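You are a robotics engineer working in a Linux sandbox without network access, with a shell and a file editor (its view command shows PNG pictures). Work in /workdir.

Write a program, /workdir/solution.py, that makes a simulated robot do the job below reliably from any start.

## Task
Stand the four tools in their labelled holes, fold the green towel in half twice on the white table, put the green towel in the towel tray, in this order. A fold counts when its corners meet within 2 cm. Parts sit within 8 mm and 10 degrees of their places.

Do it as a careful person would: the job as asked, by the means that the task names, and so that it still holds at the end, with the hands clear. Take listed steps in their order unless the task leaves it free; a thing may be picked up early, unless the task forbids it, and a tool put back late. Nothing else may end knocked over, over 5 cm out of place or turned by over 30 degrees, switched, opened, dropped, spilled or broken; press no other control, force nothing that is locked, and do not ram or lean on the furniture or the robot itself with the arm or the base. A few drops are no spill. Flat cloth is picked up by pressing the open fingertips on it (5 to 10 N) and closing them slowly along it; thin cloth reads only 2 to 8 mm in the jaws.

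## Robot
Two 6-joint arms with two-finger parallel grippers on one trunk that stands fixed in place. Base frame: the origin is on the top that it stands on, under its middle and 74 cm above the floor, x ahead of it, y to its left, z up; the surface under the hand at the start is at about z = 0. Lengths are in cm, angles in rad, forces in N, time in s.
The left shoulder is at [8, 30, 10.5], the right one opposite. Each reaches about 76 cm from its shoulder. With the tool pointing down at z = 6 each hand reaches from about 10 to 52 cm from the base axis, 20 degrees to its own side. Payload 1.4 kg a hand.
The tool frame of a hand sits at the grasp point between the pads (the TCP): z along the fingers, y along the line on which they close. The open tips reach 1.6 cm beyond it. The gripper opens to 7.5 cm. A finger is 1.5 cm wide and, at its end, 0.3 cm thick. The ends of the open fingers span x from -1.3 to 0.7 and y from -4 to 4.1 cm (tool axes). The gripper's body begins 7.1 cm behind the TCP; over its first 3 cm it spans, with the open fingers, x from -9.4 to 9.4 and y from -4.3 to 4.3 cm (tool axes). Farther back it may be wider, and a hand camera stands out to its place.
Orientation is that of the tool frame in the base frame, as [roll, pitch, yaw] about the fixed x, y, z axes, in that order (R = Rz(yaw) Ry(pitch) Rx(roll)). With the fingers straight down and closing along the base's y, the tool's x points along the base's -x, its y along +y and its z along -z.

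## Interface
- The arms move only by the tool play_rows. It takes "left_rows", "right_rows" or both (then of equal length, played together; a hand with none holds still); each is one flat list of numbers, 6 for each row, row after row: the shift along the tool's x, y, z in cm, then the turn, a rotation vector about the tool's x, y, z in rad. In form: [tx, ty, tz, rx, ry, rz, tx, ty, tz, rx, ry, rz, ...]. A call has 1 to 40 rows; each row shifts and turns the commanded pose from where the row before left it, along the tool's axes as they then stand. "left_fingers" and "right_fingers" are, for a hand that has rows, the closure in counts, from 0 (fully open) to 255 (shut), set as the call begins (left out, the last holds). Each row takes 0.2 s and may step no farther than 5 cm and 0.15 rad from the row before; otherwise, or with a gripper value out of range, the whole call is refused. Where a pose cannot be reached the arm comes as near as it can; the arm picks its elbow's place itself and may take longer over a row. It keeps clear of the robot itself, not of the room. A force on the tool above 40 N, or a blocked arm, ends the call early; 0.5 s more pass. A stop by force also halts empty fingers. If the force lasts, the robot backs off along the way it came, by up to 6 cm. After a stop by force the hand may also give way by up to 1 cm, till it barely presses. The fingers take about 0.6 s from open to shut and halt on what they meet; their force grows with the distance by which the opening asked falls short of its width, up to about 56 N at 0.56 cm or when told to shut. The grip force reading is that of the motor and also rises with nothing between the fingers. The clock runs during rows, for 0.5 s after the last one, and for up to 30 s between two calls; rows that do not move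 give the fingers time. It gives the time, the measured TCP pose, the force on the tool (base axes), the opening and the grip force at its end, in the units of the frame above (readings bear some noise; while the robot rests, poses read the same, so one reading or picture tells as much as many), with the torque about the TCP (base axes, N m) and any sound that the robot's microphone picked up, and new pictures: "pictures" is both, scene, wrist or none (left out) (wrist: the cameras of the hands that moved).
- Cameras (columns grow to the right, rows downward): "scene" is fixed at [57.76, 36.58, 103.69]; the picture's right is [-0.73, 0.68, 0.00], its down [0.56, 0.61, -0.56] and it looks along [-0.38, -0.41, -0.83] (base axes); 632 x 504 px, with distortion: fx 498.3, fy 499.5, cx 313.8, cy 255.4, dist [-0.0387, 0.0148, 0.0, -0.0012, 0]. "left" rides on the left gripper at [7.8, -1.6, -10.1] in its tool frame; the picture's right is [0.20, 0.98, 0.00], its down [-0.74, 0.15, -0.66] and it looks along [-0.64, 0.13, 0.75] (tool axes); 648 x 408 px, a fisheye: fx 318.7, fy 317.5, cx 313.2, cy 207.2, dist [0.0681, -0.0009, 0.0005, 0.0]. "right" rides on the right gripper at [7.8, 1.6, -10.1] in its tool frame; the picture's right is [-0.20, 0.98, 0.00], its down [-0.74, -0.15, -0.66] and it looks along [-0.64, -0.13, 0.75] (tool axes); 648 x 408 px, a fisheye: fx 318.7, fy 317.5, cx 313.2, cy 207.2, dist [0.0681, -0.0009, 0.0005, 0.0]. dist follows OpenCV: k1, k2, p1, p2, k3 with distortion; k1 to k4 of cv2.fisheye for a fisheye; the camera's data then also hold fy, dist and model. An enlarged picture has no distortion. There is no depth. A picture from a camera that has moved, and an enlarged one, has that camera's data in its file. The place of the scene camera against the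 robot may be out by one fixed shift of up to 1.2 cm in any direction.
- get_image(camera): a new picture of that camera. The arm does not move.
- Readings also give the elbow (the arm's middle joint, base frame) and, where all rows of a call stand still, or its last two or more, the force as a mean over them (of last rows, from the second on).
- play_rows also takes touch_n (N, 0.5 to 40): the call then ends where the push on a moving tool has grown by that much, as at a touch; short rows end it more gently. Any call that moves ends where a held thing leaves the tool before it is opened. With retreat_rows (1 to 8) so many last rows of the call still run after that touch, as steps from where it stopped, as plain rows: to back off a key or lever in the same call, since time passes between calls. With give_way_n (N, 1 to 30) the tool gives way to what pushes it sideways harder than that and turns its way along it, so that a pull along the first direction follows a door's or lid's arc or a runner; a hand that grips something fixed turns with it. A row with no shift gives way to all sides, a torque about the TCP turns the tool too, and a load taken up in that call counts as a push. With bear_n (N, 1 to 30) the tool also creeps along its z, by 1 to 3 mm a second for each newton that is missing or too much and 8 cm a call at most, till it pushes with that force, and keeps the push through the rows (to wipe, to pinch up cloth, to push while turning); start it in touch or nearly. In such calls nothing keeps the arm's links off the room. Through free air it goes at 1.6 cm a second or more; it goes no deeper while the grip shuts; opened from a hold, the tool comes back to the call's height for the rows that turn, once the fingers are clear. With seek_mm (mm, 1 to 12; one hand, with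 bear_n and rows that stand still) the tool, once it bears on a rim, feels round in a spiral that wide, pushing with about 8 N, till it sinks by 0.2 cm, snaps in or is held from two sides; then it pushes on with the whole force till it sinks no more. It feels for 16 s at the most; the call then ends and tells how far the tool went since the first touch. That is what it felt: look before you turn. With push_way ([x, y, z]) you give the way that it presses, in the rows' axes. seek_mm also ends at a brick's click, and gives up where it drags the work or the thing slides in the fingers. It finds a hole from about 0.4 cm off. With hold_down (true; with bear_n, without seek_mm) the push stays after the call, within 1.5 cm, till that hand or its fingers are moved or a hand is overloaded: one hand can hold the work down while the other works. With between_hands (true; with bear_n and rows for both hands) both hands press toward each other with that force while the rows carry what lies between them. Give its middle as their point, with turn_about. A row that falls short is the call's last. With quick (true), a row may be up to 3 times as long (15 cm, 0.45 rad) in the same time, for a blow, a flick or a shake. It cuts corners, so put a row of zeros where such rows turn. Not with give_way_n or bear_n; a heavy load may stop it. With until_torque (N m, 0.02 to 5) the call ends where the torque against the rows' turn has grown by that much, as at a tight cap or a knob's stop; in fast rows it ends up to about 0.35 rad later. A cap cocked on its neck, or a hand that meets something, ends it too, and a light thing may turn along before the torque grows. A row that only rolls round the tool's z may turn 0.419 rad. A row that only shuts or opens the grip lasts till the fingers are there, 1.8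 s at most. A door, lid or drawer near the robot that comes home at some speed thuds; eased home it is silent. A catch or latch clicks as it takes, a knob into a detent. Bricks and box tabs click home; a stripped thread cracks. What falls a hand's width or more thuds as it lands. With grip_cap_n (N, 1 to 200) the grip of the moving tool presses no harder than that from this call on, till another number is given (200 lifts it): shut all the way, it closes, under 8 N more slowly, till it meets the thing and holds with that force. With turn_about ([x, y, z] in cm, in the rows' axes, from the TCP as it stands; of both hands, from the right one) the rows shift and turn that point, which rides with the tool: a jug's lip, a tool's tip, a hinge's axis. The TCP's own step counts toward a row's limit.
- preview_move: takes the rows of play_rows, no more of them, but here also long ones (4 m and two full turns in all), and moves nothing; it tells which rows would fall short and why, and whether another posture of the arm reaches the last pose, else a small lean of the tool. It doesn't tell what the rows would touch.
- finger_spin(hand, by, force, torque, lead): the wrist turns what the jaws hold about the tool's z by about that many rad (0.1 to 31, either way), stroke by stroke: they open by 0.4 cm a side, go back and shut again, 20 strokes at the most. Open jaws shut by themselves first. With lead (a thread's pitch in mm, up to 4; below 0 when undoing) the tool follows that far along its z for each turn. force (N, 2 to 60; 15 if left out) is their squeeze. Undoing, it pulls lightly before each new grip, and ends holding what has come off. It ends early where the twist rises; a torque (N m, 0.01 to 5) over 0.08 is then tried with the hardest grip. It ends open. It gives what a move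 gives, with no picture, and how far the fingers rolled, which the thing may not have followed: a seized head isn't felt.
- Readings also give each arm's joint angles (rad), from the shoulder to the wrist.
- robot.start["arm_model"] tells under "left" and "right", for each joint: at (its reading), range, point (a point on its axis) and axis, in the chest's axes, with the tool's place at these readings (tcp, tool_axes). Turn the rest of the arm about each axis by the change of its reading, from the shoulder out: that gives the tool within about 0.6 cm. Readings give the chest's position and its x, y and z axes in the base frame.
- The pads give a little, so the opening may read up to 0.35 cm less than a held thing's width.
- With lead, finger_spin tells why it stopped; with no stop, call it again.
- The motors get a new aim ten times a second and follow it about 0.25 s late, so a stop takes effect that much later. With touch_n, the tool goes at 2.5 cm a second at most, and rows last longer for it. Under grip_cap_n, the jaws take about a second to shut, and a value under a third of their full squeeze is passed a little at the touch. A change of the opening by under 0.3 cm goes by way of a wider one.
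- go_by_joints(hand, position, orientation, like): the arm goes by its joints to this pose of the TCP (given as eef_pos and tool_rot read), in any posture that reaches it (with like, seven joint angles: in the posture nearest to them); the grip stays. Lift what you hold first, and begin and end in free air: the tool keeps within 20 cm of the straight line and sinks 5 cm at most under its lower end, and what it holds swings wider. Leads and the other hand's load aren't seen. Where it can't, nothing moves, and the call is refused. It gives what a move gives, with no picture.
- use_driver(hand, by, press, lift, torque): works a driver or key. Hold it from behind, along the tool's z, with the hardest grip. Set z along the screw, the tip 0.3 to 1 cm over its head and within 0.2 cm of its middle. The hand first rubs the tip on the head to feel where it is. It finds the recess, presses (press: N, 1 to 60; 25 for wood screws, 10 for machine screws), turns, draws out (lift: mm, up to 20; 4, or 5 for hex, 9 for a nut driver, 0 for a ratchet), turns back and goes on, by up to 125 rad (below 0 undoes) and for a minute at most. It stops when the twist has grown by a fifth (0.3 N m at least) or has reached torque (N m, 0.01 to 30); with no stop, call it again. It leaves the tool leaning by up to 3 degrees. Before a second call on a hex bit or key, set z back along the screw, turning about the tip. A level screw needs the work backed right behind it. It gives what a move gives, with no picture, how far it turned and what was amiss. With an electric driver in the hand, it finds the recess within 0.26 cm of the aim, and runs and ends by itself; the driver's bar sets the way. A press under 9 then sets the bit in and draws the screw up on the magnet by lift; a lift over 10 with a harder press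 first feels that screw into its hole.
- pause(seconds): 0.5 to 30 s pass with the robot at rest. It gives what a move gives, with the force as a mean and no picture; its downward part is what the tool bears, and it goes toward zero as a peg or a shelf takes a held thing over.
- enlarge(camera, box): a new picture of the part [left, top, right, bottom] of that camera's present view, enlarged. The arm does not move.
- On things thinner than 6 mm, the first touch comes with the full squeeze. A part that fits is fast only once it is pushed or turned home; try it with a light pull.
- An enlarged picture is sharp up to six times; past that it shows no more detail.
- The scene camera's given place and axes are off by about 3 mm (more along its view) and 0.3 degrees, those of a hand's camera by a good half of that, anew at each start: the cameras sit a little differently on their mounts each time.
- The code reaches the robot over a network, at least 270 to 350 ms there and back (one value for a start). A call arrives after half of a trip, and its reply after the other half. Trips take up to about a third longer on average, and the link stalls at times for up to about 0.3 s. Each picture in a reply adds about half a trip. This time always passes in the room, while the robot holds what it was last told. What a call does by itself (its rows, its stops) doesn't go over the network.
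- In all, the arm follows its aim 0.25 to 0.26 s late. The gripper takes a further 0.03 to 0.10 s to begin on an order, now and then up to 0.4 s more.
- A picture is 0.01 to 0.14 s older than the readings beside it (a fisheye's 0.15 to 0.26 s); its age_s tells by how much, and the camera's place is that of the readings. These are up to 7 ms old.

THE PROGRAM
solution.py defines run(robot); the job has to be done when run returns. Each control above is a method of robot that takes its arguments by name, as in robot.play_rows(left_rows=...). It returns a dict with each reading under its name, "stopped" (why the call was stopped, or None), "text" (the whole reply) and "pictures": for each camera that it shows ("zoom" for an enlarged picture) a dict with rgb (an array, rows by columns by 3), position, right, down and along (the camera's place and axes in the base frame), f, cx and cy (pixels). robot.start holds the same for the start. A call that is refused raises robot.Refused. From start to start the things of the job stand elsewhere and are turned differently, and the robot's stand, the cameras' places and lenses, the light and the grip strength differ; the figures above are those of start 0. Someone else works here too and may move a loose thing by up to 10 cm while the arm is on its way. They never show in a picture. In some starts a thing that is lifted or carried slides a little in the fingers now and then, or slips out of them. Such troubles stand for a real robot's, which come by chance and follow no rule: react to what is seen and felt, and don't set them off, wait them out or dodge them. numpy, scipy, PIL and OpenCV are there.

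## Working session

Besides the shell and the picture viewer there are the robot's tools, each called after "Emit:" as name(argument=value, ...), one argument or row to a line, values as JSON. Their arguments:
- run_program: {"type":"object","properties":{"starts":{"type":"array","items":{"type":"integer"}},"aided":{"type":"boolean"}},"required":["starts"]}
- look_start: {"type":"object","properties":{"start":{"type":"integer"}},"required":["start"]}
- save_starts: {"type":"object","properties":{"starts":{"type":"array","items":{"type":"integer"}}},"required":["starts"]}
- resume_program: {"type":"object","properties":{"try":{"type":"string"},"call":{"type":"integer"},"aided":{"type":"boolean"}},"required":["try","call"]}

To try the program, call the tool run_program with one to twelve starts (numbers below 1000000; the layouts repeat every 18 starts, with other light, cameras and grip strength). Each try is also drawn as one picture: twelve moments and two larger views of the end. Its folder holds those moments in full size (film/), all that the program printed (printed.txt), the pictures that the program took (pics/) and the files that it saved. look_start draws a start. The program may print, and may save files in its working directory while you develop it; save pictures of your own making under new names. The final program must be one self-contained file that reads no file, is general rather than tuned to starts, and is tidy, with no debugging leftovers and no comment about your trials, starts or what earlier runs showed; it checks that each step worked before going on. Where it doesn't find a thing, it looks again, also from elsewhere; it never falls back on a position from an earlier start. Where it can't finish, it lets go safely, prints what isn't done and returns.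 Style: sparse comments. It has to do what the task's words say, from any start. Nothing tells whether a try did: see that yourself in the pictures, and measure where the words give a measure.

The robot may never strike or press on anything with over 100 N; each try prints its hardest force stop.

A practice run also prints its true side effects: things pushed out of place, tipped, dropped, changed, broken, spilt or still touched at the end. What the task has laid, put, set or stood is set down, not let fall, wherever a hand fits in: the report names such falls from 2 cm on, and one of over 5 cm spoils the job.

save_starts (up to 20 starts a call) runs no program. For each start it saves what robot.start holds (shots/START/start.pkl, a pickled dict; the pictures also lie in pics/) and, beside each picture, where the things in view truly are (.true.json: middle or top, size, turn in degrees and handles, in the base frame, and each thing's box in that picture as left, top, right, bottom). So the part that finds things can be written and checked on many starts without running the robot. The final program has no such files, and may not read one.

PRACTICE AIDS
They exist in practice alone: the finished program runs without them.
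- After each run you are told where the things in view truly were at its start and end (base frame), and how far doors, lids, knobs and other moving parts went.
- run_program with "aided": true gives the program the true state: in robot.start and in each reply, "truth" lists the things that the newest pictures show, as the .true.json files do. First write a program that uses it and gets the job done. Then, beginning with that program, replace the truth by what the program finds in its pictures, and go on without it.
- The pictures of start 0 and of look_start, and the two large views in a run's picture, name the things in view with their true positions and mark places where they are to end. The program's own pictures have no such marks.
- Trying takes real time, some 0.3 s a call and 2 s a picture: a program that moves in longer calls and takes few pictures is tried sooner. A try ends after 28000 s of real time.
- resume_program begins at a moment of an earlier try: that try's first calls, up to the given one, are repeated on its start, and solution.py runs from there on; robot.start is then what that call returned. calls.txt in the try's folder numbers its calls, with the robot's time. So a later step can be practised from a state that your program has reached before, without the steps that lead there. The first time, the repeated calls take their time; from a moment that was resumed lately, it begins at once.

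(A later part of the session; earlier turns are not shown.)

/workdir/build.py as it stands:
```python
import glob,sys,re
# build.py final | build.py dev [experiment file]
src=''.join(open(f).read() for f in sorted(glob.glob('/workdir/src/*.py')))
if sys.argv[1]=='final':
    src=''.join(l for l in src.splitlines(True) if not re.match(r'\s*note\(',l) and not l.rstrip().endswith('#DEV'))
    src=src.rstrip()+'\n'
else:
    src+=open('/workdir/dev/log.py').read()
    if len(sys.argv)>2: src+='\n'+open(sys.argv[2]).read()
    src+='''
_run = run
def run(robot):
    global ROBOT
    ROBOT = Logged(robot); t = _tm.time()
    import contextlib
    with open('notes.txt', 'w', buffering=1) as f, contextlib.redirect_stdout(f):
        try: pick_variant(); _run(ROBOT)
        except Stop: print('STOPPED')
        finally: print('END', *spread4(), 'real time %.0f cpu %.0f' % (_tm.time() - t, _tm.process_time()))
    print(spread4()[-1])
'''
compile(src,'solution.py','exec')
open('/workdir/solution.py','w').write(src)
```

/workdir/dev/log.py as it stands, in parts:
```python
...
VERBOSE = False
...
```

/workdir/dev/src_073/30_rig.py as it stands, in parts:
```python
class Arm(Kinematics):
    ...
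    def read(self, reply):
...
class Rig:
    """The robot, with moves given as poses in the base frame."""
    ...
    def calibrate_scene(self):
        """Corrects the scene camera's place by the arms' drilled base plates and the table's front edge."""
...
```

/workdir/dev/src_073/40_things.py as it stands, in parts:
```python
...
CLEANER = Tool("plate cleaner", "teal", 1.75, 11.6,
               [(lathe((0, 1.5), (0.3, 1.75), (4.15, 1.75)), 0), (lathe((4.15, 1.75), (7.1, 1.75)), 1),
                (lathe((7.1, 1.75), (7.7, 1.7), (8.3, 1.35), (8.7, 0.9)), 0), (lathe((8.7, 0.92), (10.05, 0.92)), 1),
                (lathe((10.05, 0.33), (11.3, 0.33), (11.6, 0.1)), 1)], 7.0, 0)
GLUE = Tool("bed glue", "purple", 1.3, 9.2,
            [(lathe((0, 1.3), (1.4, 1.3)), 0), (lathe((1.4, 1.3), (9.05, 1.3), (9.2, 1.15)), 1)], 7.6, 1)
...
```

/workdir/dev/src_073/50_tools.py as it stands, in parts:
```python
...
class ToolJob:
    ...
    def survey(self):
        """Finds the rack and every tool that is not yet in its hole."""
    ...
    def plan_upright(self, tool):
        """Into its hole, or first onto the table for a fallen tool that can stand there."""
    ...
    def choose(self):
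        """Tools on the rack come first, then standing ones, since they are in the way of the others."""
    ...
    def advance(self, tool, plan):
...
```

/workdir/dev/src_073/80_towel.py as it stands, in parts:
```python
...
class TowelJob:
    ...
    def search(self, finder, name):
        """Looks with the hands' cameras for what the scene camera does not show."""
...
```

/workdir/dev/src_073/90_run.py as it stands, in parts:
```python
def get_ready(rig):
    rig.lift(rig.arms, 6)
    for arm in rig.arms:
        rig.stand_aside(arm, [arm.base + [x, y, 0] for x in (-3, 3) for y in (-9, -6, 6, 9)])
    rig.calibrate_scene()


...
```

```bash
cd /workdir && cat dev/log.py; cat > dev/e28.py <<'E'
MAX_HUNTS = 6; MAX_REAL = 240; VERBOSE = False
def run(robot):
    rig = Rig(robot)
    rig.calibrate_scene()
    job = ToolJob(rig)
    job.handled = [GLUE]
    job.survey()
    job.survey()
    tool, plan = CLEANER, job.plan_upright(CLEANER)
    job.advance(tool, plan)
E
python3 build.py dev dev/e28.py; cat src/90_run.py; cat runs/073_start131/printed.txt
```

```text
import pickle as _pk, time as _tm, os as _os, traceback as _tb
np.set_printoptions(precision=2, suppress=True, linewidth=200)
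TRUTH = {}
class Logged:
    def __init__(self, robot):
        self._r = robot; self.start = robot.start; self.Refused = robot.Refused; self.n = 0
        self.f = open('log.pkl', 'wb'); self._put('start', {}, robot.start); self.clock = 0
    def _put(self, name, kw, r):
        for t in r.get('truth') or []: TRUTH[t['name']] = t
        self.clock = r.get('clock', getattr(self, 'clock', 0))
        rr = dict(r)
        rr['pictures'] = {c: {**p, 'rgb': cv2.imencode('.png', p['rgb'], [cv2.IMWRITE_PNG_COMPRESSION, 1])[1]} for c, p in (r.get('pictures') or {}).items()}
        _pk.dump((self.n, name, kw, rr), self.f); self.f.flush()
    def __getattr__(self, name):
        def f(**kw):
            self.n += 1
            r = getattr(self._r, name)(**kw)
            self._put(name, kw, r)
            short = [l for l in r['text'].split('\n') if 'out of reach' in l or 'sound' in l or 'left the' in l]
            if (r['stopped'] and 'touch_n' not in kw) or short: print('   !', self.n, r['stopped'], short)
            return r
        return f
def note(*a):
    print('[%d %.0fs]' % (ROBOT.n, ROBOT.clock), *[round(float(x), 3) if isinstance(x, (float, np.floating)) else x for x in a])
def towel_truth():
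    t = TRUTH.get('green towel')
    return (t['own_corners'], t['lies_open'], t['top_z']) if t else None
def truth_of(tool):
    for k, t in TRUTH.items():
        if tool.name in k: return t['centre'], t['tilt'], t['foot_top_z'][0]
def dev_setup(robot):
    if 'scene' not in robot.start['pictures']: robot.start['pictures'] = robot.get_image(camera='scene')['pictures']
    rig = Rig(robot)
    if robot.start['clock'] < 1: rig.move({a: [a.eased(a.pose.raised(h)) for h in (3, 6)] for a in rig.arms})
    for a in rig.arms:
        if a.opening > 1.5: rig.stand_aside(a, [a.base + [x, y, 0] for x in (-3, 3) for y in (-9, -6, 6, 9)])
    rig.calibrate_scene()
    return rig
RACK_DEV = [rod([15.5, y, 0], [15.5, y, h], r) for y, h, r in ((-53.2, 10.5, 1.8), (-48.4, 8.5, 1.3), (-43.8, 7, 1), (-39.3, 12.6, 1.2))] + [block(Pose([15.5, -46.45, 0], np.eye(3)), RACK_SOLIDS[1][0])]

def show(s):
    cs = s.corners(); note(round(s.area), [(np.round(c.pos[:2], 1).tolist(), round(np.degrees(c.angle))) for c in cs], towel_truth()); return cs
def dev_hands(rig):
    H = Hands(rig); H.obstacles = RACK_DEV
    for a in rig.arms: H.yaws[a] = a.joints[0] - a.joints[5]
    return H
VERBOSE = False
def cdiff():
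    if not towel_truth(): return ['']
    c = np.array(towel_truth()[0]); return c[1] - c[0], c[2] - c[3], c[3] - c[0], 'max %.1f %.1f' % (cdist(c[:, :2], c[:, :2]).max(), cdist(c, c).max())
COLLECT = False; EXACT = [False]; STOP_AT = None; MAX_HUNTS = 99
class Stop(BaseException): pass
def dev_pics(rig, arms, what):
    if COLLECT and EXACT[0]:
        for a in arms: rig.hand_view(a)
        note('pics', what, [tip_of(a) for a in arms], towel_truth())
        if what == 'shut': EXACT[0] = False
def dev_hover(H, pinches, way, d):
    EXACT[0] = True
    if not COLLECT: return
    for a, p in pinches.items():
        for s in (-1, 1):
            try:
                H.rig.travel(Space(a, H.around(a), 4.5), reaching(a, p.point + s * d * way + 3.5 * UP, p.yaw), jaws=p.jaws, rest=1); H.rig.hand_view(a); note('pics hover', a.name, s)
            except Failed as e: print('hover', e)
def dev_stage(job):
    note('==', job.steps[job.stage].__name__, job.tries)
    if job.stage == STOP_AT or job.tries[0] > MAX_HUNTS or _tm.time() - T0 > MAX_REAL: raise Stop()
def tail(extra=''):
    print(' ' * 1700); print(extra, towel_truth(), cdiff()[-1] if towel_truth() else '')
P = {}
def spread4():
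    if not towel_truth(): return ['']
    c = np.array(towel_truth()[0]); return 'rel', (c - c.mean(0)).round(1).tolist(), 'max %.1f %.1f' % (cdist(c[:, :2], c[:, :2]).max(), cdist(c, c).max())
_note = note
def note(*a):
    import io, contextlib
    b = io.StringIO()
    with contextlib.redirect_stdout(b): _note(*a)
    import re
    print(re.sub(r'(\d\.\d{3})\d+', r'\1', b.getvalue().replace('np.float64', '').replace('array', '').rstrip()))
def C(): return np.array(towel_truth()[0])
def Cs(): return C().round(1).tolist() if towel_truth() else ''
T0 = _tm.time(); MAX_REAL = 2400
def dev_look(H, arms, what):
    if VERBOSE:
        for a in arms: H.rig.hand_view(a)
        if VERBOSE > 1: H.rig.zoom(box_corners(at(TRUTH['green towel']['centre'], 2), [12, 13, 2]))
    note(what, [tip_of(a).round(1).tolist() for a in arms], Cs())
TRAYS = [(28.4,19.9),(28.8,22.7),(31,21.3),(28.2,20.7),(30,16.4),(32.7,21.3),(32.5,20.6),(27.2,21.5),(33,21.9),(33.7,18.7),(31.5,18.1),(27.2,22),(29.1,18.9),(27.1,22.9),(32.7,19.7),(26.6,19.6),(33.5,18.3),(27.1,19.1)]
VARIANTS = {}
def pick_variant():
    if 'tray' in TRUTH:
        P.update(VARIANTS.get(int(np.argmin(cdist([TRUTH['tray']['top'][:2]], TRAYS))), {})); print('VARIANT', P)

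def get_ready(rig):
    rig.lift(rig.arms, 6)
    for arm in rig.arms:
        rig.stand_aside(arm, [arm.base + [x, y, 0] for x in (-3, 3) for y in (-9, -6, 6, 9)])
    rig.calibrate_scene()


def run(robot):
    rig = Rig(robot)
    tools, towel = ToolJob(rig), TowelJob(rig)
    try:
        get_ready(rig)
        tools.run()
        note("TOOLS DONE", tools.undone(), [truth_of(tool) for tool in TOOLS])
        if not tools.undone():
            towel.run(tools.obstacles())
    except Failed as problem:
        print("Giving up:", problem)
    for remark in tools.undone() + towel.undone():
        print("Not done:", remark)
Trying again: the plate cleaner does not go into its hole
Trying again: the plate cleaner does not go into its hole
Trying again: the plate cleaner is no longer where it was
Trying again: the plate cleaner does not go into its hole
Giving up: stopped in row 3 (right hand): the arm was blocked
Not done: the plate cleaner is not in its hole
Not done: the towel is not folded twice
Not done: the folded towel is not in the tray
```

```bash
cd /workdir && python3 dev/pm.py 3 640 full 73_131 058 061 064 074 076 084 092 122 129 2>&1 | tail -3; cat dev/pm.py
```

```text
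# pm.py cols size [full|crop] run_start n... : montage from the pics folder (file numbers; negative = from the end among zooms)
import sys,cv2,numpy as np,glob,os
cols,size=int(sys.argv[1]),int(sys.argv[2]); ims=[]; full=False
for a in sys.argv[3:]:
    if a=='full': full=True; continue
    if a=='crop': full=False; continue
    if '_' in a:
        run,start=map(int,a.split('_')); P={int(os.path.basename(f).split('_')[0]):f for f in glob.glob('/workdir/runs/%03d_start%d/pics/*.png'%(run,start))}; continue
    if a[0] in 'zrls': n=sorted(k for k in P if os.path.basename(P[k]).split('_')[1][0]==a[0])[int(a[1:])]
    else: n=max(k for k in P if k<=int(a))
    im=cv2.imread(P[n]); h=cv2.cvtColor(im,cv2.COLOR_BGR2HSV)
    m=cv2.morphologyEx(((h[...,0]>38)&(h[...,0]<70)&(h[...,1]>80)&(h[...,2]>25)).astype(np.uint8),cv2.MORPH_OPEN,np.ones((9,9)))
    if m.any():
        k,lab,st,_=cv2.connectedComponentsWithStats(cv2.dilate(m,np.ones((15,15)))); m=(lab==1+np.argmax(st[1:,4])).astype(np.uint8)
    x,y,w,hh=cv2.boundingRect(m) if m.any() and not full else (20,20,im.shape[1]-40,im.shape[0]-40)
    W=max(w+40,int((hh+40)*4/3)); s=size/W
    o=cv2.warpAffine(cv2.GaussianBlur(im,(0,0),0.45/s) if s<0.8 else im,np.float32([[s,0,size/2-s*(x+w/2)],[0,s,size*3/8-s*(y+hh/2)]]),(size,size*3//4),flags=cv2.INTER_CUBIC)
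    cv2.putText(o,'%d:%d'%(start,n),(4,14),0,0.45,(0,0,255),1); ims.append(o)
while len(ims)%cols: ims.append(np.zeros_like(ims[0]))
cv2.imwrite('/workdir/v/m.png',np.vstack([np.hstack(ims[i:i+cols]) for i in range(0,len(ims),cols)]))
```

Emit:
resume_program(
  try="073_start131",
  call=40,
  aided=true,
)

```text
start 131: the program crashed; ended at 93 s after 0 calls; force stops 0; side effects: none; picture: runs/074_start131/film.png
truly, at the start (base frame, cm): plate cleaner bottle middle [28.3, -34.4, 5.8], turned 105.0 degrees; bed glue tube middle [26.8, -28.8, 4.6], turned 83.0 degrees; nozzle needle tube middle [25.1, -40.9, 3.7], turned 64.0 degrees; nozzle brush middle [40.3, -41.1, 1.0], turned -110.0 degrees; green towel middle [26.6, -9.2, 1.6], its own corners [[21.3, -13.7, 0.1], [30.3, -19.5, 1.0], [28.5, 3.7, 0.1], [23.9, 1.1, 0.1]], 24% lying open; white table top [15.5, -14.0, 0.0], turned -90.0 degrees; tray top [32.7, 21.3, 0.4], turned 97.0 degrees; towel tray middle [32.7, 21.3, 1.3], turned 97.0 degrees; red motor plug middle [35.3, 43.8, 0.6], turned -180.0 degrees; blue motor plug middle [40.0, 48.8, 0.6], turned -180.0 degrees; green motor plug middle [25.9, 44.8, 0.6], turned -180.0 degrees; yellow motor plug middle [30.6, 49.8, 0.6], turned -180.0 degrees
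truly, at the end (base frame, cm): plate cleaner bottle middle [28.3, -34.4, 5.8], turned 105.0 degrees; bed glue tube middle [15.5, -48.4, 5.0], turned 13.0 degrees; nozzle needle tube middle [25.1, -40.9, 3.7], turned 64.0 degrees; nozzle brush middle [40.3, -41.1, 1.0], turned -110.0 degrees; green towel middle [26.6, -9.2, 1.6], its own corners [[21.3, -13.7, 0.1], [30.3, -19.5, 1.0], [28.5, 3.7, 0.1], [23.9, 1.1, 0.1]], 24% lying open; white table top [15.5, -14.0, 0.0], turned -90.0 degrees; tray top [32.7, 21.3, 0.4], turned 97.0 degrees; towel tray middle [32.7, 21.3, 1.3], turned 97.0 degrees; red motor plug middle [35.3, 43.8, 0.6], turned -180.0 degrees; blue motor plug middle [40.0, 48.8, 0.6], turned -180.0 degrees; green motor plug middle [25.9, 44.8, 0.6], turned -180.0 degrees; yellow motor plug middle [30.6, 49.8, 0.6], turned -180.0 degrees
Traceback (most recent call last):
  File "solution.py", line 2314, in run
    try: pick_variant(); _run(ROBOT)
                         ~~~~^^^^^^^
  File "solution.py", line 2299, in run
    rig = Rig(robot)
  File "solution.py", line 548, in __init__
    self.scene = View(robot.start["pictures"]["scene"])
                      ~~~~~~~~~~~~~~~~~~~~~~~^^^^^^^^^
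KeyError: 'scene'
```

View /workdir/v/m.png

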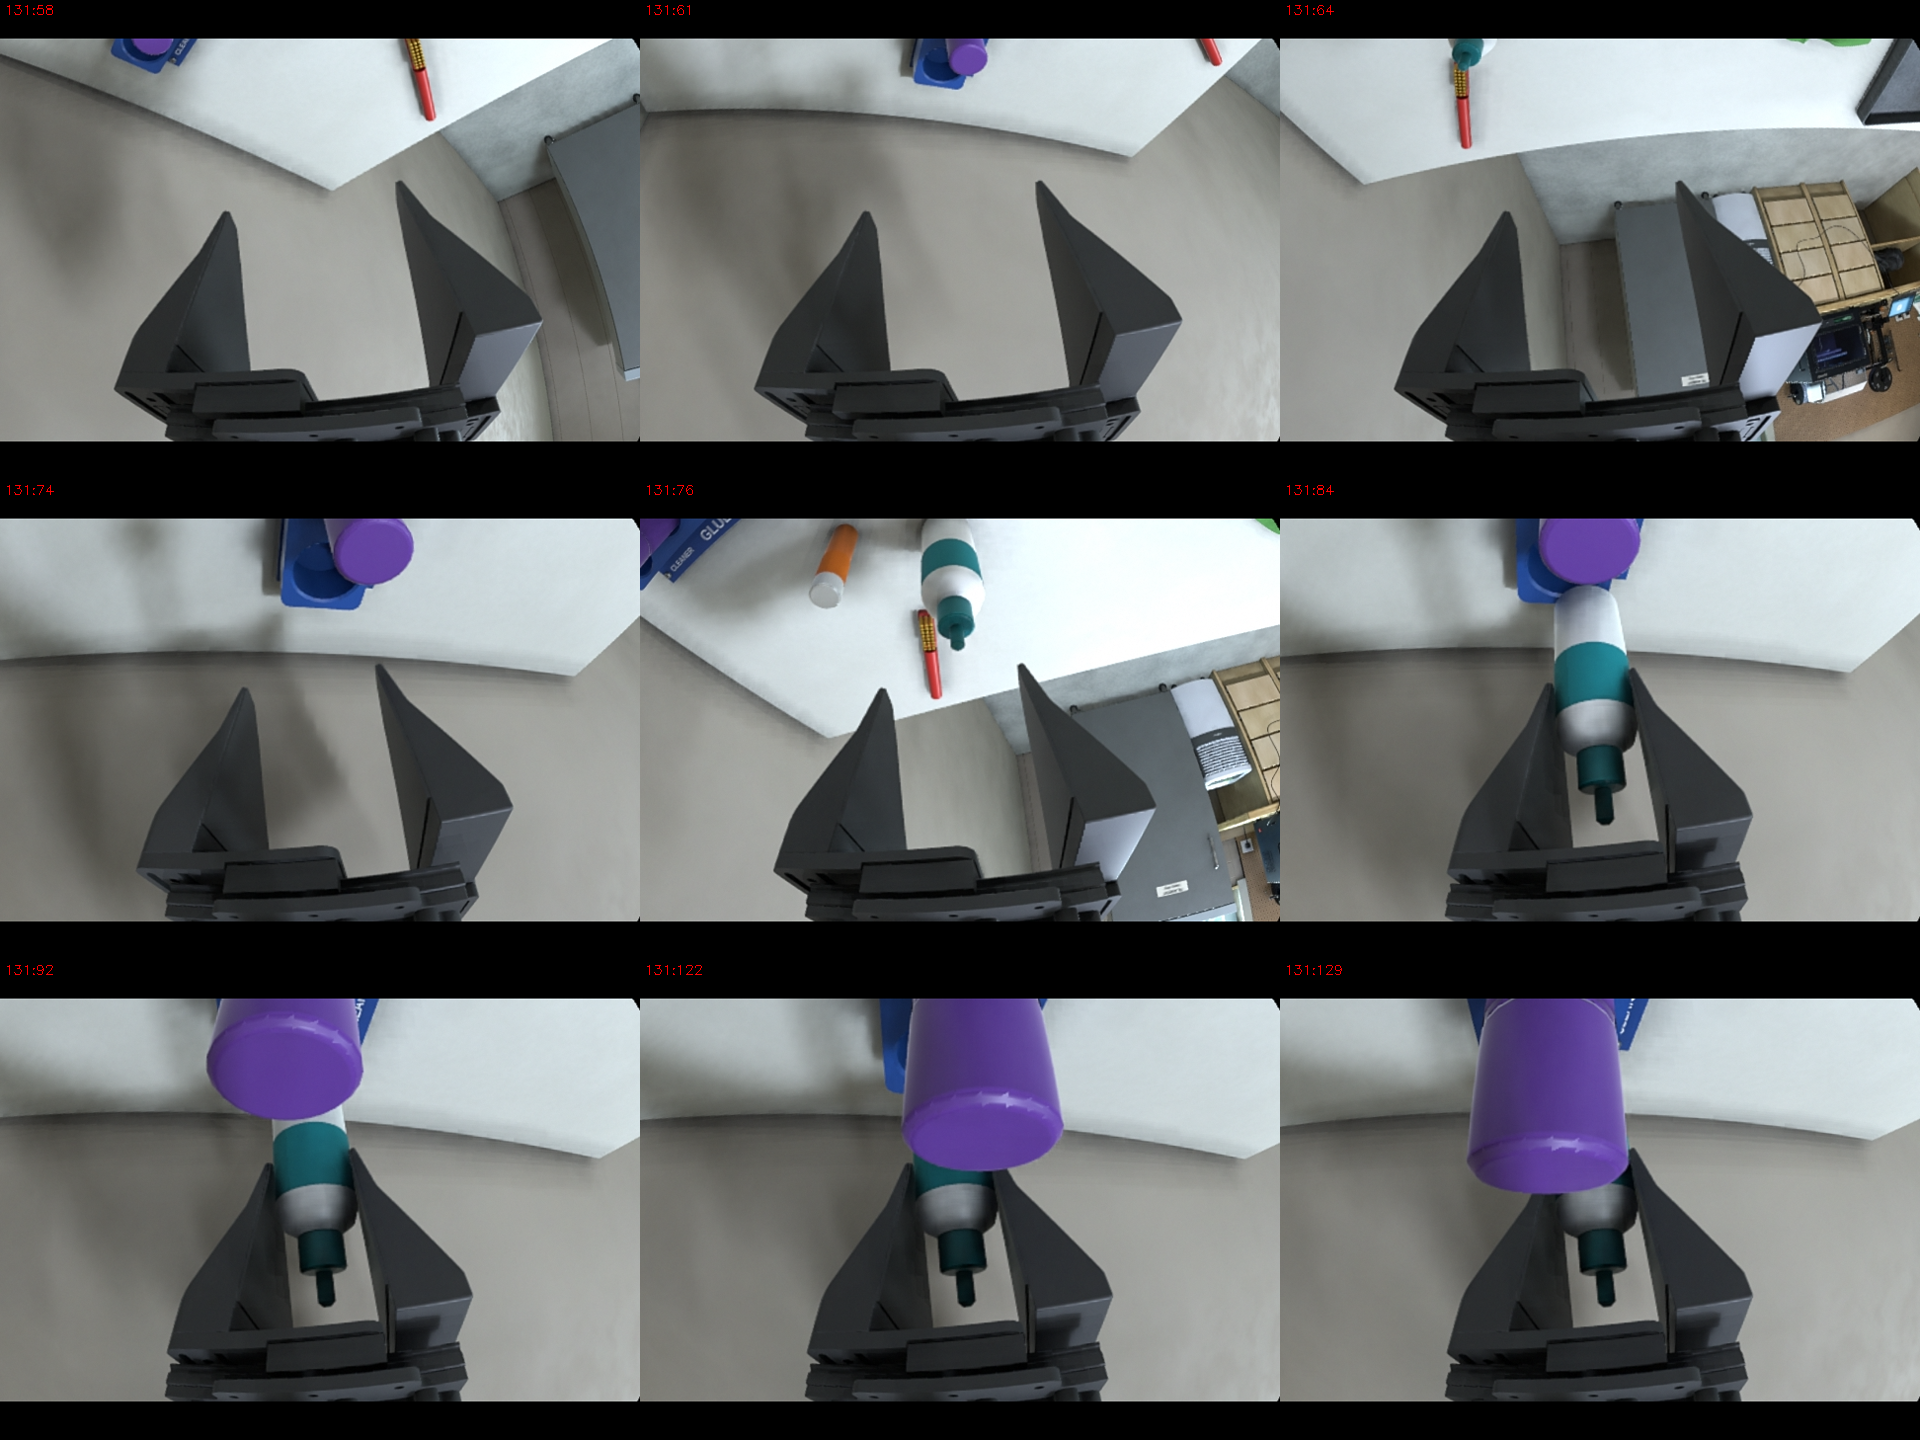

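```bash
cd /workdir && cat > dev/e28.py <<'E'
MAX_HUNTS = 6; MAX_REAL = 240; VERBOSE = False
HOLE_SEARCH = HOLE_SEARCH[:3]
def run(robot):
    rig = Rig(robot)
    get_ready(rig)
    job = ToolJob(rig)
    for _ in range(2):
        job.survey()
        try: job.advance(*job.choose())
        except Failed as e: print(e)
E
python3 build.py dev dev/e28.py
```

```text
(no output)
```

Emit:
run_program(
  starts=[131],
  aided=true,
)

```text
start 131: the program ran to its end; ended at 168 s after 77 calls; force stops 0; side effects: tw bottle is still touched; picture: runs/075_start131/film.png
truly, at the start (base frame, cm): plate cleaner bottle middle [28.3, -34.4, 5.8], turned 105.0 degrees; bed glue tube middle [26.8, -28.8, 4.6], turned 83.0 degrees; nozzle needle tube middle [25.1, -40.9, 3.7], turned 64.0 degrees; nozzle brush middle [40.3, -41.1, 1.0], turned -110.0 degrees; green towel middle [26.6, -9.2, 1.6], its own corners [[21.3, -13.7, 0.1], [30.3, -19.5, 1.0], [28.5, 3.7, 0.1], [23.9, 1.1, 0.1]], 24% lying open; white table top [15.5, -14.0, 0.0], turned -90.0 degrees; tray top [32.7, 21.3, 0.4], turned 97.0 degrees; towel tray middle [32.7, 21.3, 1.3], turned 97.0 degrees; red motor plug middle [35.3, 43.8, 0.6], turned -180.0 degrees; blue motor plug middle [40.0, 48.8, 0.6], turned -180.0 degrees; green motor plug middle [25.9, 44.8, 0.6], turned -180.0 degrees; yellow motor plug middle [30.6, 49.8, 0.6], turned -180.0 degrees
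truly, at the end (base frame, cm): plate cleaner bottle middle [15.7, -51.9, 10.2], turned 46.0 degrees; bed glue tube middle [15.5, -48.4, 5.0], turned 13.0 degrees; nozzle needle tube middle [37.2, -44.7, 0.9], turned 13.0 degrees; nozzle brush middle [40.4, -41.1, 1.0], turned -110.0 degrees; green towel middle [26.6, -9.2, 1.6], its own corners [[21.3, -13.7, 0.1], [30.3, -19.5, 1.0], [28.5, 3.7, 0.1], [23.9, 1.1, 0.1]], 24% lying open; white table top [15.5, -14.0, 0.0], turned -90.0 degrees; tray top [32.7, 21.3, 0.4], turned 97.0 degrees; towel tray middle [32.7, 21.3, 1.3], turned 97.0 degrees; red motor plug middle [35.3, 43.8, 0.6], turned -180.0 degrees; blue motor plug middle [40.0, 48.8, 0.6], turned -180.0 degrees; green motor plug middle [25.9, 44.8, 0.6], turned -180.0 degrees; yellow motor plug middle [30.6, 49.8, 0.6], turned -180.0 degrees
max 23.3 23.3
```

```bash
cd /workdir; cat runs/075_start131/notes.txt | cut -c1-260
```

```text
VARIANT {}
[2 2s] scene shift [ 0.03 -0.22  0.06] [True, True]
[4 7s] brush 161 0.913 0.0
[4 7s] brush -21 0.793 0.0
[4 7s] rack [ 15.36 -46.41   0.  ] [0.09 0.66] 0.983
[19 44s] survey {'plate cleaner': (([ 28.29, -34.17,   5.8 ]), 90), 'bed glue': (([ 26.81, -28.56,   4.6 ]), 90), 'brush': (([ 40.3 , -40.88,   0.7 ]), 251)} []
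[19 44s] plan bed glue 1.6 {'yaw': (1.12), 'tilt': 0, 'cost': (0.42), 'jaws': 5.0, 'rise': 4.8} [-0.95 -0.16  0.46  1.27 -0.   -0.84]
[21 50s] hole bed glue [2, 1, 0, 3] [0.75 1.89 0.14] [-0.   -0.01 -0.  ] [ 4.65 -2.71] 0.818 [0.95 1.  ]
[23 55s] seen bed glue (([-0.26,  0.09, -0.73]), ([ 4.33, -0.31, -0.16]))
[26 63s] gripped 2.52 [ 0.07 -0.02 -0.1 ] [0.47 0.34 1.21]
[29 72s] held [-0.09  0.    7.49] [-0.42 -0.2   0.5 ] [ 1.06 -1.48] [0.97 0.98]
[33 81s] lowered 3.115 [ 1.  -0.6  1.7] 2.51 ([15.6, -48.2, 5.1], 3, 0.4)
[36 85s] in hole? bed glue [ 0.01  0.01 -0.32] [ 2.3  -3.31] [0.96 0.91]
[38 89s] brush 161 0.913 0.0
[38 89s] brush -21 0.794 0.0
[53 121s] survey {'plate cleaner': (([ 28.28, -34.16,   5.8 ]), 90), 'brush': (([ 40.3 , -40.89,   0.7 ]), 251)} ['bed glue']
[53 121s] plan plate cleaner 1.6 {'yaw': (-0.18), 'tilt': 0.3, 'cost': (0.45), 'jaws': 5.9, 'rise': 7.8} [-1.18 -0.21  0.52  0.96  0.01  0.05]
[55 125s] hole plate cleaner [0] [1.18 2.47 0.69] [-0.27  0.32  0.01] [2.97 0.91] 0.518 [0.75 0.55]
[57 130s] seen plate cleaner (([-0.41,  0.65, -0.28]), ([ 2.71, -1.31, -0.08]))
[60 139s] gripped 3.4 [ 0.   -0.01 -0.09] [0.31 0.16 0.93]
[63 145s] held [ 2.1  -0.    6.48] [ 0.35 -0.03 -0.19] [1.78 0.15] [0.93 0.97]
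[65 150s] lowered 0.844 [-0.1 -0.2  0.4] 3.4 ([15.6, -52.2, 9.5], 5, 3.5)
[67 152s] held [1.84 0.   6.78] [-0.04  0.07 -0.07] [1.15 0.06] [0.94 0.98]
[71 159s] lowered 0.622 [-0.6  0.6 -1. ] 3.4 ([15.6, -52.5, 9.0], 6, 2.9)
[76 166s] lowered 0.106 [ 0.7 -0.3  0.9] 3.4 ([15.8, -52.2, 9.6], 6, 3.5)
the plate cleaner does not go into its hole
END rel [[-4.7, -6.6, -0.2], [4.3, -12.4, 0.7], [2.5, 10.8, -0.2], [-2.1, 8.2, -0.2]] max 23.3 23.3 real time 203 cpu 7
```

```bash
cd /workdir && python3 - <<'E'
import glob,re,numpy as np
rows=[]
for f in sorted(glob.glob('runs/0*/notes.txt'))+sorted(glob.glob('runs/0*/printed.txt')):
    L=open(f).read().split('\n'); cur=None
    for l in L:
        m=re.search(r'\] hole (.*?) (\[.*?\]) \[(.*?)\] \[(.*?)\] \[(.*?)\] ([\d.]+) \[(.*?)\]',l)
        if m:
            try: cur=(f,m[1],m[2],np.array(m[3].split(),float),float(m[6]),m[7])
            except: cur=None
        m=re.search(r'\] lowered ([-\d.]+)',l)
        if m and cur:
            rows.append(cur+(float(m[1]),)); cur=None
print(len(rows))
z=np.array([[r[3][2],r[-1]] for r in rows]); ok=z[:,1]>2
t=z[ok,0]-(z[ok,1]-3); print('first ok',ok.mean(),'true offs',t.mean(),t.std(),t.min(),t.max(),'est',z[:,0].mean(),z[:,0].std(),z[:,0].min(),z[:,0].max(),'err',(z[ok,1]-3).std())
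for r in rows:
    if r[-1]<2.4 or float(r[5].split()[0])<0.9: print(r)
E
cat src/22_fit.py src/24_room.py
```

```text
449
first ok 0.8997772828507795 true offs 0.03664356435643564 0.40596873103404696 -1.1979999999999997 1.2249999999999999 est 0.40859688195991084 0.5429245560628326 -3.88 1.63 err 0.30406758978382653
('runs/047_start18/notes.txt', 'plate cleaner', '[0]', array([-0.34, -0.45,  1.02]), 0.414, '0.89 0.5 ', 3.484)
('runs/047_start20/notes.txt', 'plate cleaner', '[0]', array([ 1.52,  0.56, -1.19]), 0.413, '0.88 0.6 ', -0.963)
('runs/047_start23/notes.txt', 'bed glue', '[1, 0]', array([ 0.97,  1.8 , -0.24]), 0.715, '0.87 0.87', 3.079)
('runs/047_start23/notes.txt', 'plate cleaner', '[]', array([ 2.44, -1.56, -3.88]), 0.214, '0.94 0.63', 0.287)
('runs/047_start23/notes.txt', 'plate cleaner', '[]', array([ 1.99,  0.35, -2.41]), 0.315, '0.95 0.66', 1.028)
('runs/047_start24/notes.txt', 'plate cleaner', '[0]', array([-0.38, -2.67,  0.4 ]), 0.453, '0.8 0.6', -0.241)
('runs/047_start28/notes.txt', 'plate cleaner', '[0]', array([-0.49,  1.69,  0.67]), 0.535, '0.96 0.53', 0.541)
('runs/047_start28/notes.txt', 'brush', '[3]', array([ 0.75, -0.26,  1.06]), 0.612, '0.86 0.67', 3.05)
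('runs/047_start29/notes.txt', 'brush', '[3]', array([-0.41,  0.32,  0.14]), 0.812, '0.97 0.68', 1.031)
('runs/047_start30/notes.txt', 'plate cleaner', '[0]', array([-0.31, -0.35,  1.03]), 0.567, '0.94 0.51', 0.517)
('runs/048_start19/notes.txt', 'brush', '[3]', array([0.34, 0.39, 0.71]), 0.661, '0.94 0.67', 1.22)
('runs/048_start23/notes.txt', 'brush', '[3]', array([-0.25, -0.6 ,  1.04]), 0.76, '0.94 0.67', 0.465)
('runs/048_start28/notes.txt', 'bed glue', '[1, 0]', array([-0.48,  1.22,  0.21]), 0.745, '0.94 0.99', -0.167)
('runs/048_start28/notes.txt', 'brush', '[3]', array([ 0.8 , -0.26,  1.18]), 0.656, '0.88 0.69', 3.294)
('runs/049_start19/notes.txt', 'bed glue', '[1, 0]', array([-0.98, -1.37,  0.44]), 0.688, '0.96 0.96', 0.084)
('runs/049_start23/notes.txt', 'brush', '[3]', array([-0.22, -0.56,  1.03]), 0.724, '0.95 0.66', 0.403)
('runs/049_start28/notes.txt', 'brush', '[3]', array([ 0.74, -0.28,  1.17]), 0.652, '0.87 0.68', 3.211)
('runs/049_start35/notes.txt', 'plate cleaner', '[0]', array([-0.61, -2.38,  1.17]), 0.353, '0.96 0.57', 1.973)
('runs/050_start19/notes.txt', 'plate cleaner', '[0]', array([-1.08, -1.22,  1.01]), 0.36, '0.94 0.51', 0.525)
('runs/050_start23/notes.txt', 'brush', '[3]', array([-0.18, -0.52,  1.23]), 0.735, '0.96 0.67', 0.587)
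('runs/050_start28/notes.txt', 'brush', '[3]', array([ 0.8 , -0.25,  1.18]), 0.622, '0.86 0.68', 3.269)
('runs/057_start38/notes.txt', 'brush', '[3]', array([-0.66, -0.33,  0.91]), 0.691, '0.94 0.67', 0.382)
('runs/057_start41/notes.txt', 'brush', '[3]', array([-0.01, -0.27,  1.63]), 0.624, '0.95 0.65', 0.823)
('runs/057_start46/notes.txt', 'brush', '[3]', array([ 0.8 , -0.74,  0.93]), 0.558, '0.84 0.64', -0.277)
('runs/057_start47/notes.txt', 'plate cleaner', '[0]', array([-0.78, -2.17,  1.1 ]), 0.379, '0.96 0.57', -0.157)
('runs/063_start52/notes.txt', 'brush', '[3]', array([-0.62, -0.34,  0.35]), 0.67, '0.96 0.66', 0.284)
('runs/063_start55/notes.txt', 'bed glue', '[1, 0]', array([-1.35, -1.29,  0.3 ]), 0.762, '0.96 0.96', 0.128)
('runs/063_start55/notes.txt', 'brush', '[3]', array([0.39, 0.14, 0.65]), 0.683, '0.94 0.67', 0.806)
('runs/063_start57/notes.txt', 'bed glue', '[1, 0]', array([ 0.04, -1.01,  0.49]), 0.703, '0.98 0.99', 0.649)
('runs/067_start64/notes.txt', 'brush', '[3]', array([ 0.69, -0.62,  1.28]), 0.598, '0.89 0.67', 3.359)
('runs/067_start65/notes.txt', 'brush', '[3]', array([0.  , 0.25, 0.16]), 0.631, '0.95 0.65', 0.709)
('runs/067_start71/notes.txt', 'plate cleaner', '[0]', array([-0.64, -2.24,  1.3 ]), 0.363, '0.95 0.56', 0.281)
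('runs/068_start73/notes.txt', 'bed glue', '[1, 0]', array([-1.11, -1.72,  0.53]), 0.76, '0.96 0.97', -0.004)
('runs/068_start76/notes.txt', 'brush', '[3]', array([-0.53,  0.16,  0.02]), 0.576, '0.98 0.65', 0.544)
('runs/068_start77/notes.txt', 'brush', '[3]', array([-0.39, -0.42,  1.29]), 0.663, '0.95 0.67', 0.311)
('runs/068_start78/notes.txt', 'brush', '[3]', array([-0.25, -0.02,  0.25]), 0.744, '0.96 0.67', 1.178)
('runs/068_start82/notes.txt', 'brush', '[3]', array([ 1.05, -0.87,  0.63]), 0.559, '0.83 0.65', -0.443)
('runs/069_start100/notes.txt', 'needle tube', '[2, 1, 0, 3]', array([ 0.03,  1.28, -0.2 ]), 0.722, '0.97 0.96', -0.44)
('runs/069_start87/notes.txt', 'plate cleaner', '[0]', array([-0.16, -0.46,  0.82]), 0.427, '0.95 0.5 ', 0.207)
('runs/069_start99/notes.txt', 'plate cleaner', '[0]', array([0.02, 1.55, 0.34]), 0.599, '0.94 0.51', 0.399)
('runs/075_start131/notes.txt', 'plate cleaner', '[0]', array([1.18, 2.47, 0.69]), 0.518, '0.75 0.55', 0.844)
('runs/006_start13/printed.txt', 'plate cleaner', '[]', array([-0.55, -1.95,  0.6 ]), 0.245, '0.83 0.55', 3.182)
('runs/006_start3/printed.txt', 'bed glue', '[1, 0]', array([ 0.29, -0.07,  1.15]), 0.7, '0.97 1.  ', 0.497)
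('runs/006_start3/printed.txt', 'brush', '[3]', array([-0.39, -0.01,  0.63]), 0.722, '0.94 0.7 ', 0.272)
('runs/006_start7/printed.txt', 'brush', '[3]', array([ 0.54, -0.39,  1.1 ]), 0.636, '0.93 0.67', -0.128)
('runs/006_start8/printed.txt', 'plate cleaner', '[]', array([-0.3 , -1.19,  1.31]), 0.32, '0.85 0.54', 3.757)
('runs/006_start9/printed.txt', 'brush', '[3]', array([ 0.58, -0.57,  0.85]), 0.525, '0.9  0.67', -0.21)
('runs/047_start18/printed.txt', 'plate cleaner', '[0]', array([-0.34, -0.45,  1.02]), 0.414, '0.89 0.5 ', 3.484)
('runs/047_start20/printed.txt', 'plate cleaner', '[0]', array([ 1.52,  0.56, -1.19]), 0.413, '0.88 0.6 ', -0.963)
('runs/047_start23/printed.txt', 'bed glue', '[1, 0]', array([ 0.97,  1.8 , -0.24]), 0.715, '0.87 0.87', 3.079)
('runs/047_start23/printed.txt', 'plate cleaner', '[]', array([ 2.44, -1.56, -3.88]), 0.214, '0.94 0.63', 0.287)
('runs/047_start23/printed.txt', 'plate cleaner', '[]', array([ 1.99,  0.35, -2.41]), 0.315, '0.95 0.66', 1.028)
('runs/047_start24/printed.txt', 'plate cleaner', '[0]', array([-0.38, -2.67,  0.4 ]), 0.453, '0.8 0.6', -0.241)
('runs/047_start28/printed.txt', 'plate cleaner', '[0]', array([-0.49,  1.69,  0.67]), 0.535, '0.96 0.53', 0.541)
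('runs/047_start28/printed.txt', 'brush', '[3]', array([ 0.75, -0.26,  1.06]), 0.612, '0.86 0.67', 3.05)
('runs/047_start29/printed.txt', 'brush', '[3]', array([-0.41,  0.32,  0.14]), 0.812, '0.97 0.68', 1.031)
('runs/047_start30/printed.txt', 'plate cleaner', '[0]', array([-0.31, -0.35,  1.03]), 0.567, '0.94 0.51', 0.517)
def lathe(*rings):
    """Points of a round, convex solid from (height, radius) pairs."""
    angles = np.linspace(0, 2 * np.pi, 20, endpoint=False)
    return np.array([[r * np.cos(a), r * np.sin(a), z] for z, r in rings for a in angles])


def box_corners(centre, half):
    return np.asarray(centre) + np.array([[x, y, z] for x in (-1, 1) for y in (-1, 1) for z in (-1, 1)]) * half


def beyond_hull(corners, points):
    """Signed distance of 2-D points from the convex hull of corners, negative inside."""
    hull = corners[cv2.convexHull(corners.astype(np.float32), returnPoints=False)[:, 0]]
    edges = unit(np.roll(hull, -1, 0) - hull)
    normals = np.c_[edges[:, 1], -edges[:, 0]]
    return (points @ normals.T - (hull * normals).sum(1)).max(-1)


class Silhouette:
    """Compares convex solids, each coloured (1) or not (0), with a colour mask."""

    def __init__(self, view, solids, mask, hidden):
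        self.view, self.solids, self.mask, self.hidden = view, solids, mask, hidden

    def drawn(self, pose, pixels, blur):
        shade = np.zeros(len(pixels))
        eye = pose.to_local(self.view.pos)
        for points, coloured in sorted(self.solids, key=lambda solid: -norm(solid[0].mean(0) - eye)):
            cover = 0.5 - 0.5 * np.tanh(0.85 * beyond_hull(self.view.project(pose.to_world(points)), pixels) / blur)
            shade += cover * (coloured - shade)
        return shade

    def surroundings(self, pose, margin):
        corners = self.view.project(pose.to_world(np.vstack([points for points, _ in self.solids])))
        low, high = np.clip([corners.min(0) - margin, corners.max(0) + margin], 0, self.view.size - 1)
        return low + np.random.default_rng(0).random((9000, 2)) * (high - low)

    def errors_near(self, pose, blur):
        pixels = self.surroundings(pose, 3 * blur + 3)
        known = sample(cv2.GaussianBlur((~self.hidden).astype(np.float32), (0, 0), blur), pixels)
        seen = sample(cv2.GaussianBlur((self.mask & ~self.hidden).astype(np.float32), (0, 0), blur), pixels)
        seen, drawn = seen / np.maximum(known, 0.1), self.drawn(pose, pixels, blur)
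        telling = np.flatnonzero((known > 0.8) & (abs(seen + drawn - 1) < 0.94))[:900]
        weight = 30 / np.sqrt(len(telling) + 50)
        return lambda p: weight * (self.drawn(p, pixels[telling], blur) - seen[telling])

    def agreement(self, pose):
        """Overlap of model and mask, and the share of the model that is in sight."""
        pixels = self.surroundings(pose, 3)
        column, row = np.round(pixels).astype(int).T
        drawn, seen, known = self.drawn(pose, pixels, 1.0) > 0.5, self.mask[row, column], ~self.hidden[row, column]
        both = (drawn & seen & known).sum()
        return both / (((drawn | seen) & known).sum() + 1), both / (drawn.sum() + 1)


class Landmarks:
    """Points of a model with the pixels at which they are seen."""

    def __init__(self, view, points, pixels):
        self.errors = lambda pose: 6 * (view.project(pose.to_world(points)) - pixels).ravel()

    def errors_near(self, pose, blur):
        return self.errors


def fit_pose(cues, guess, spread, blurs=(6, 3, 1.5), start=None):
    """The pose that suits the cues; spread is the guess's doubt along and about x, y, z (0 is fixed)."""
    spread = np.asarray(spread, float)
    free = spread > 0

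    def pose_of(x):
        change = np.zeros(6)
        change[free] = x * spread[free]
        return Pose(guess.pos + change[:3], turn(change[3:]) @ guess.rot)

    start = start or guess
    x = np.r_[start.pos - guess.pos, rotvec(start.rot @ guess.rot.T)][free] / spread[free]
    for blur in blurs:
        terms = [cue.errors_near(pose_of(x), blur) for cue in cues]
        x = x + least_squares(lambda d: np.concatenate([x + d] + [term(pose_of(x + d)) for term in terms]),
                              np.zeros_like(x), max_nfev=12, xtol=1e-3, ftol=1e-3).x
    return pose_of(x)


FULL_OPENING = 7.5
TABLE_LOW, TABLE_HIGH, TABLE_EDGE = vec(-19, -63.5), vec(50, 35.5), 50.5
# Finger plate outline in the tool frame: x, z and thickness.
FINGER = np.array([[0.6, 1.6, 0.3], [-0.9, 1.6, 0.3], [-2.4, 0, 0.6], [-4.2, -2, 1.2], [-6.6, -4, 1.9],
                   [-9.5, -5.3, 2.4], [-9.5, -6.8, 2.4], [0.7, -6.8, 2.4], [0.7, -5.3, 2.4], [0.6, -0.5, 0.7]])
PALM = box_corners([-4.4, 0, -7.3], [5.1, 4.3, 1.1])


def finger_points(opening, side, plate=FINGER):
    x, z, thickness = plate.T
    return np.vstack([np.c_[x, side * (opening / 2 + outer * thickness), z] for outer in (0, 1)])


def hand_balls(arm, opening):
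    """Centres and radii of balls that outline the hand, in the tool frame."""
    rim = np.vstack([np.linspace(a, b, 4)[1:] for a, b in zip(FINGER, np.roll(FINGER, 1, 0))])
    plate = np.vstack([rim, [[-1, -1, 0.9], [-1.5, -3, 1.6], [-3.5, -3.5, 1.8], [-2, -5, 2.3], [-5, -5, 2.3]]])
    palm = np.array([[x, y, -7.3] for x in np.linspace(-8.4, -0.4, 5) for y in np.linspace(-3.2, 3.2, 4)])
    camera = vec(8.6, 1.7 * arm.sign[0], -10.7)
    parts = [(finger_points(opening, 1, plate), 0), (finger_points(opening, -1, plate), 0), (palm, 1.1),
             (np.linspace([-4.4, 0, -10], [-4.4, 0, -17], 3), 3.5), (np.linspace([-1, 0, -11.8], camera, 6), 0.6),
             (camera[None], 1.9)]
    return np.vstack([p for p, _ in parts]), np.concatenate([np.full(len(p), r) for p, r in parts])


def link_balls(arm, joints):
    shoulder, elbow, pitch, wrist = arm.chain(joints)
    motor = wrist + 5.8 * turn(UP * joints[0]) @ turn([0, sum(joints[1:4]), 0]) @ UP
    centres = np.vstack([np.linspace(shoulder, elbow, 6), np.linspace(elbow, pitch, 6)[1:], wrist, motor])
    return centres, vec(4.5, 4, 4, 4, 4, 5.5, 5.5, 5, 4, 4, 4.3, 3.8, 4.5)


def all_balls(arm, pose):
    hand, links = hand_balls(arm, arm.opening), link_balls(arm, arm.inverse(pose))
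    return np.vstack([pose.to_world(hand[0]), links[0]]), np.r_[hand[1], links[1]]


def from_segment(points, a, b):
    along = np.clip((points - a) @ (b - a) / max((b - a) @ (b - a), 1e-9), 0, 1)
    return np.linalg.norm(points - a - along[..., None] * (b - a), axis=-1)


def rod(a, b, radius):
    return lambda points: from_segment(points, np.asarray(a, float), np.asarray(b, float)) - radius


def block(pose, corners):
    middle, half = corners.mean(0), np.ptp(corners, axis=0) / 2

    def distance(points):
        out = abs(pose.to_local(points) - middle) - half
        return np.linalg.norm(np.maximum(out, 0), axis=-1) + np.minimum(out.max(-1), 0)
    return distance


def walls(points):
    return (points[..., :2] - TABLE_LOW).min(-1) + 0.5


def on_table(points, margin=0.0):
    return np.all((points[..., :2] > TABLE_LOW + margin) & (points[..., :2] < TABLE_HIGH - margin), -1)


class Space:
    """The room that an arm, with what it holds, has among the obstacles."""

    def __init__(self, arm, obstacles=(), opening=FULL_OPENING, load=None):
        self.arm = arm
        self.obstacles = [walls, rod([0, 0, 0], [0, 0, 90], 3.0), rod([0, 0, 0], [0, 0, 5], 5.0), *obstacles]
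        self.centres, self.radii = hand_balls(arm, opening)
        self.bulky = self.centres[:, 2] < -3
        if load is not None:
            self.centres, self.radii = np.vstack([self.centres, load[0]]), np.r_[self.radii, load[1]]
            self.bulky = np.r_[self.bulky, np.zeros(len(load[1]), bool)]

    def room(self, pose):
        arm = self.arm
        if arm.margin(pose) < 0:
            return -9.0
        hand, joints = pose.to_world(self.centres), arm.inverse(pose)
        links, radii = link_balls(arm, joints)
        points = np.vstack([hand, links])
        outside = np.min([obstacle(points) for obstacle in self.obstacles], 0) - np.r_[self.radii, radii]
        own = np.minimum(rod(arm.base, arm.base + 10 * UP, 5.0)(hand), rod(*arm.chain(joints)[:2], 5.3)(hand))
        return float(min(outside.min(), 2 * (own - self.radii).min(), (hand[:, 2] - self.radii)[self.bulky].min()))

    def route(self, goal, wanted=2.0):
        """Up, across by the joints and down again, no higher or wider than needed."""
        arm, best = self.arm, (-9.0, None)
        if goal is None or arm.margin(goal) < 0:
            raise Failed(f"out of the {arm.name} hand's reach")
        start = arm.forward(np.clip(arm.joints, arm.low + 0.002, arm.high - 0.002))
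        ends = [(end, max(self.room(end), 0.3)) for end in (start, goal)]

        def spare(pose):
            needs = [room + 0.15 * norm((pose.pos - end.pos)[:2]) for end, room in ends]
            return self.room(pose) - min(wanted, *needs)

        def column(end):
            poses = [end] + [arm.eased(end.raised(height)) for height in range(3, 22, 3)]
            return list(takewhile(lambda pose: pose is end or pose is not None and spare(pose) > -0.3, poses))

        rise, fall = column(start), column(goal)
        for up, down, out in sorted(product(range(len(rise)), range(len(fall)), (0, 2, 4, -2)), key=norm):
            middle = (arm.inverse(rise[up]) + arm.inverse(fall[down])) / 2
            via = arm.forward(middle + 0.1 * out * vec(0, 1, -1, 0, 0, 0))
            if spare(via) < best[0]:
                continue
            across = arm.sweep(rise[up], via)[1:] + arm.sweep(via, fall[down])[1:-1]
            least = min(map(spare, across))
            if least > best[0] + 0.1:
                best = least, rise[1:up + 1] + across + fall[down::-1]
            if least > -0.1:
                break
        note("route", up, down, out, best[0]) if best[0] < -0.1 else 0
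        if best[1] is None or min(map(self.room, best[1][1:-1]), default=1) < min(0.1, self.room(start)):
            raise Failed(f"no clear way for the {arm.name} hand")
        return best[1]
```

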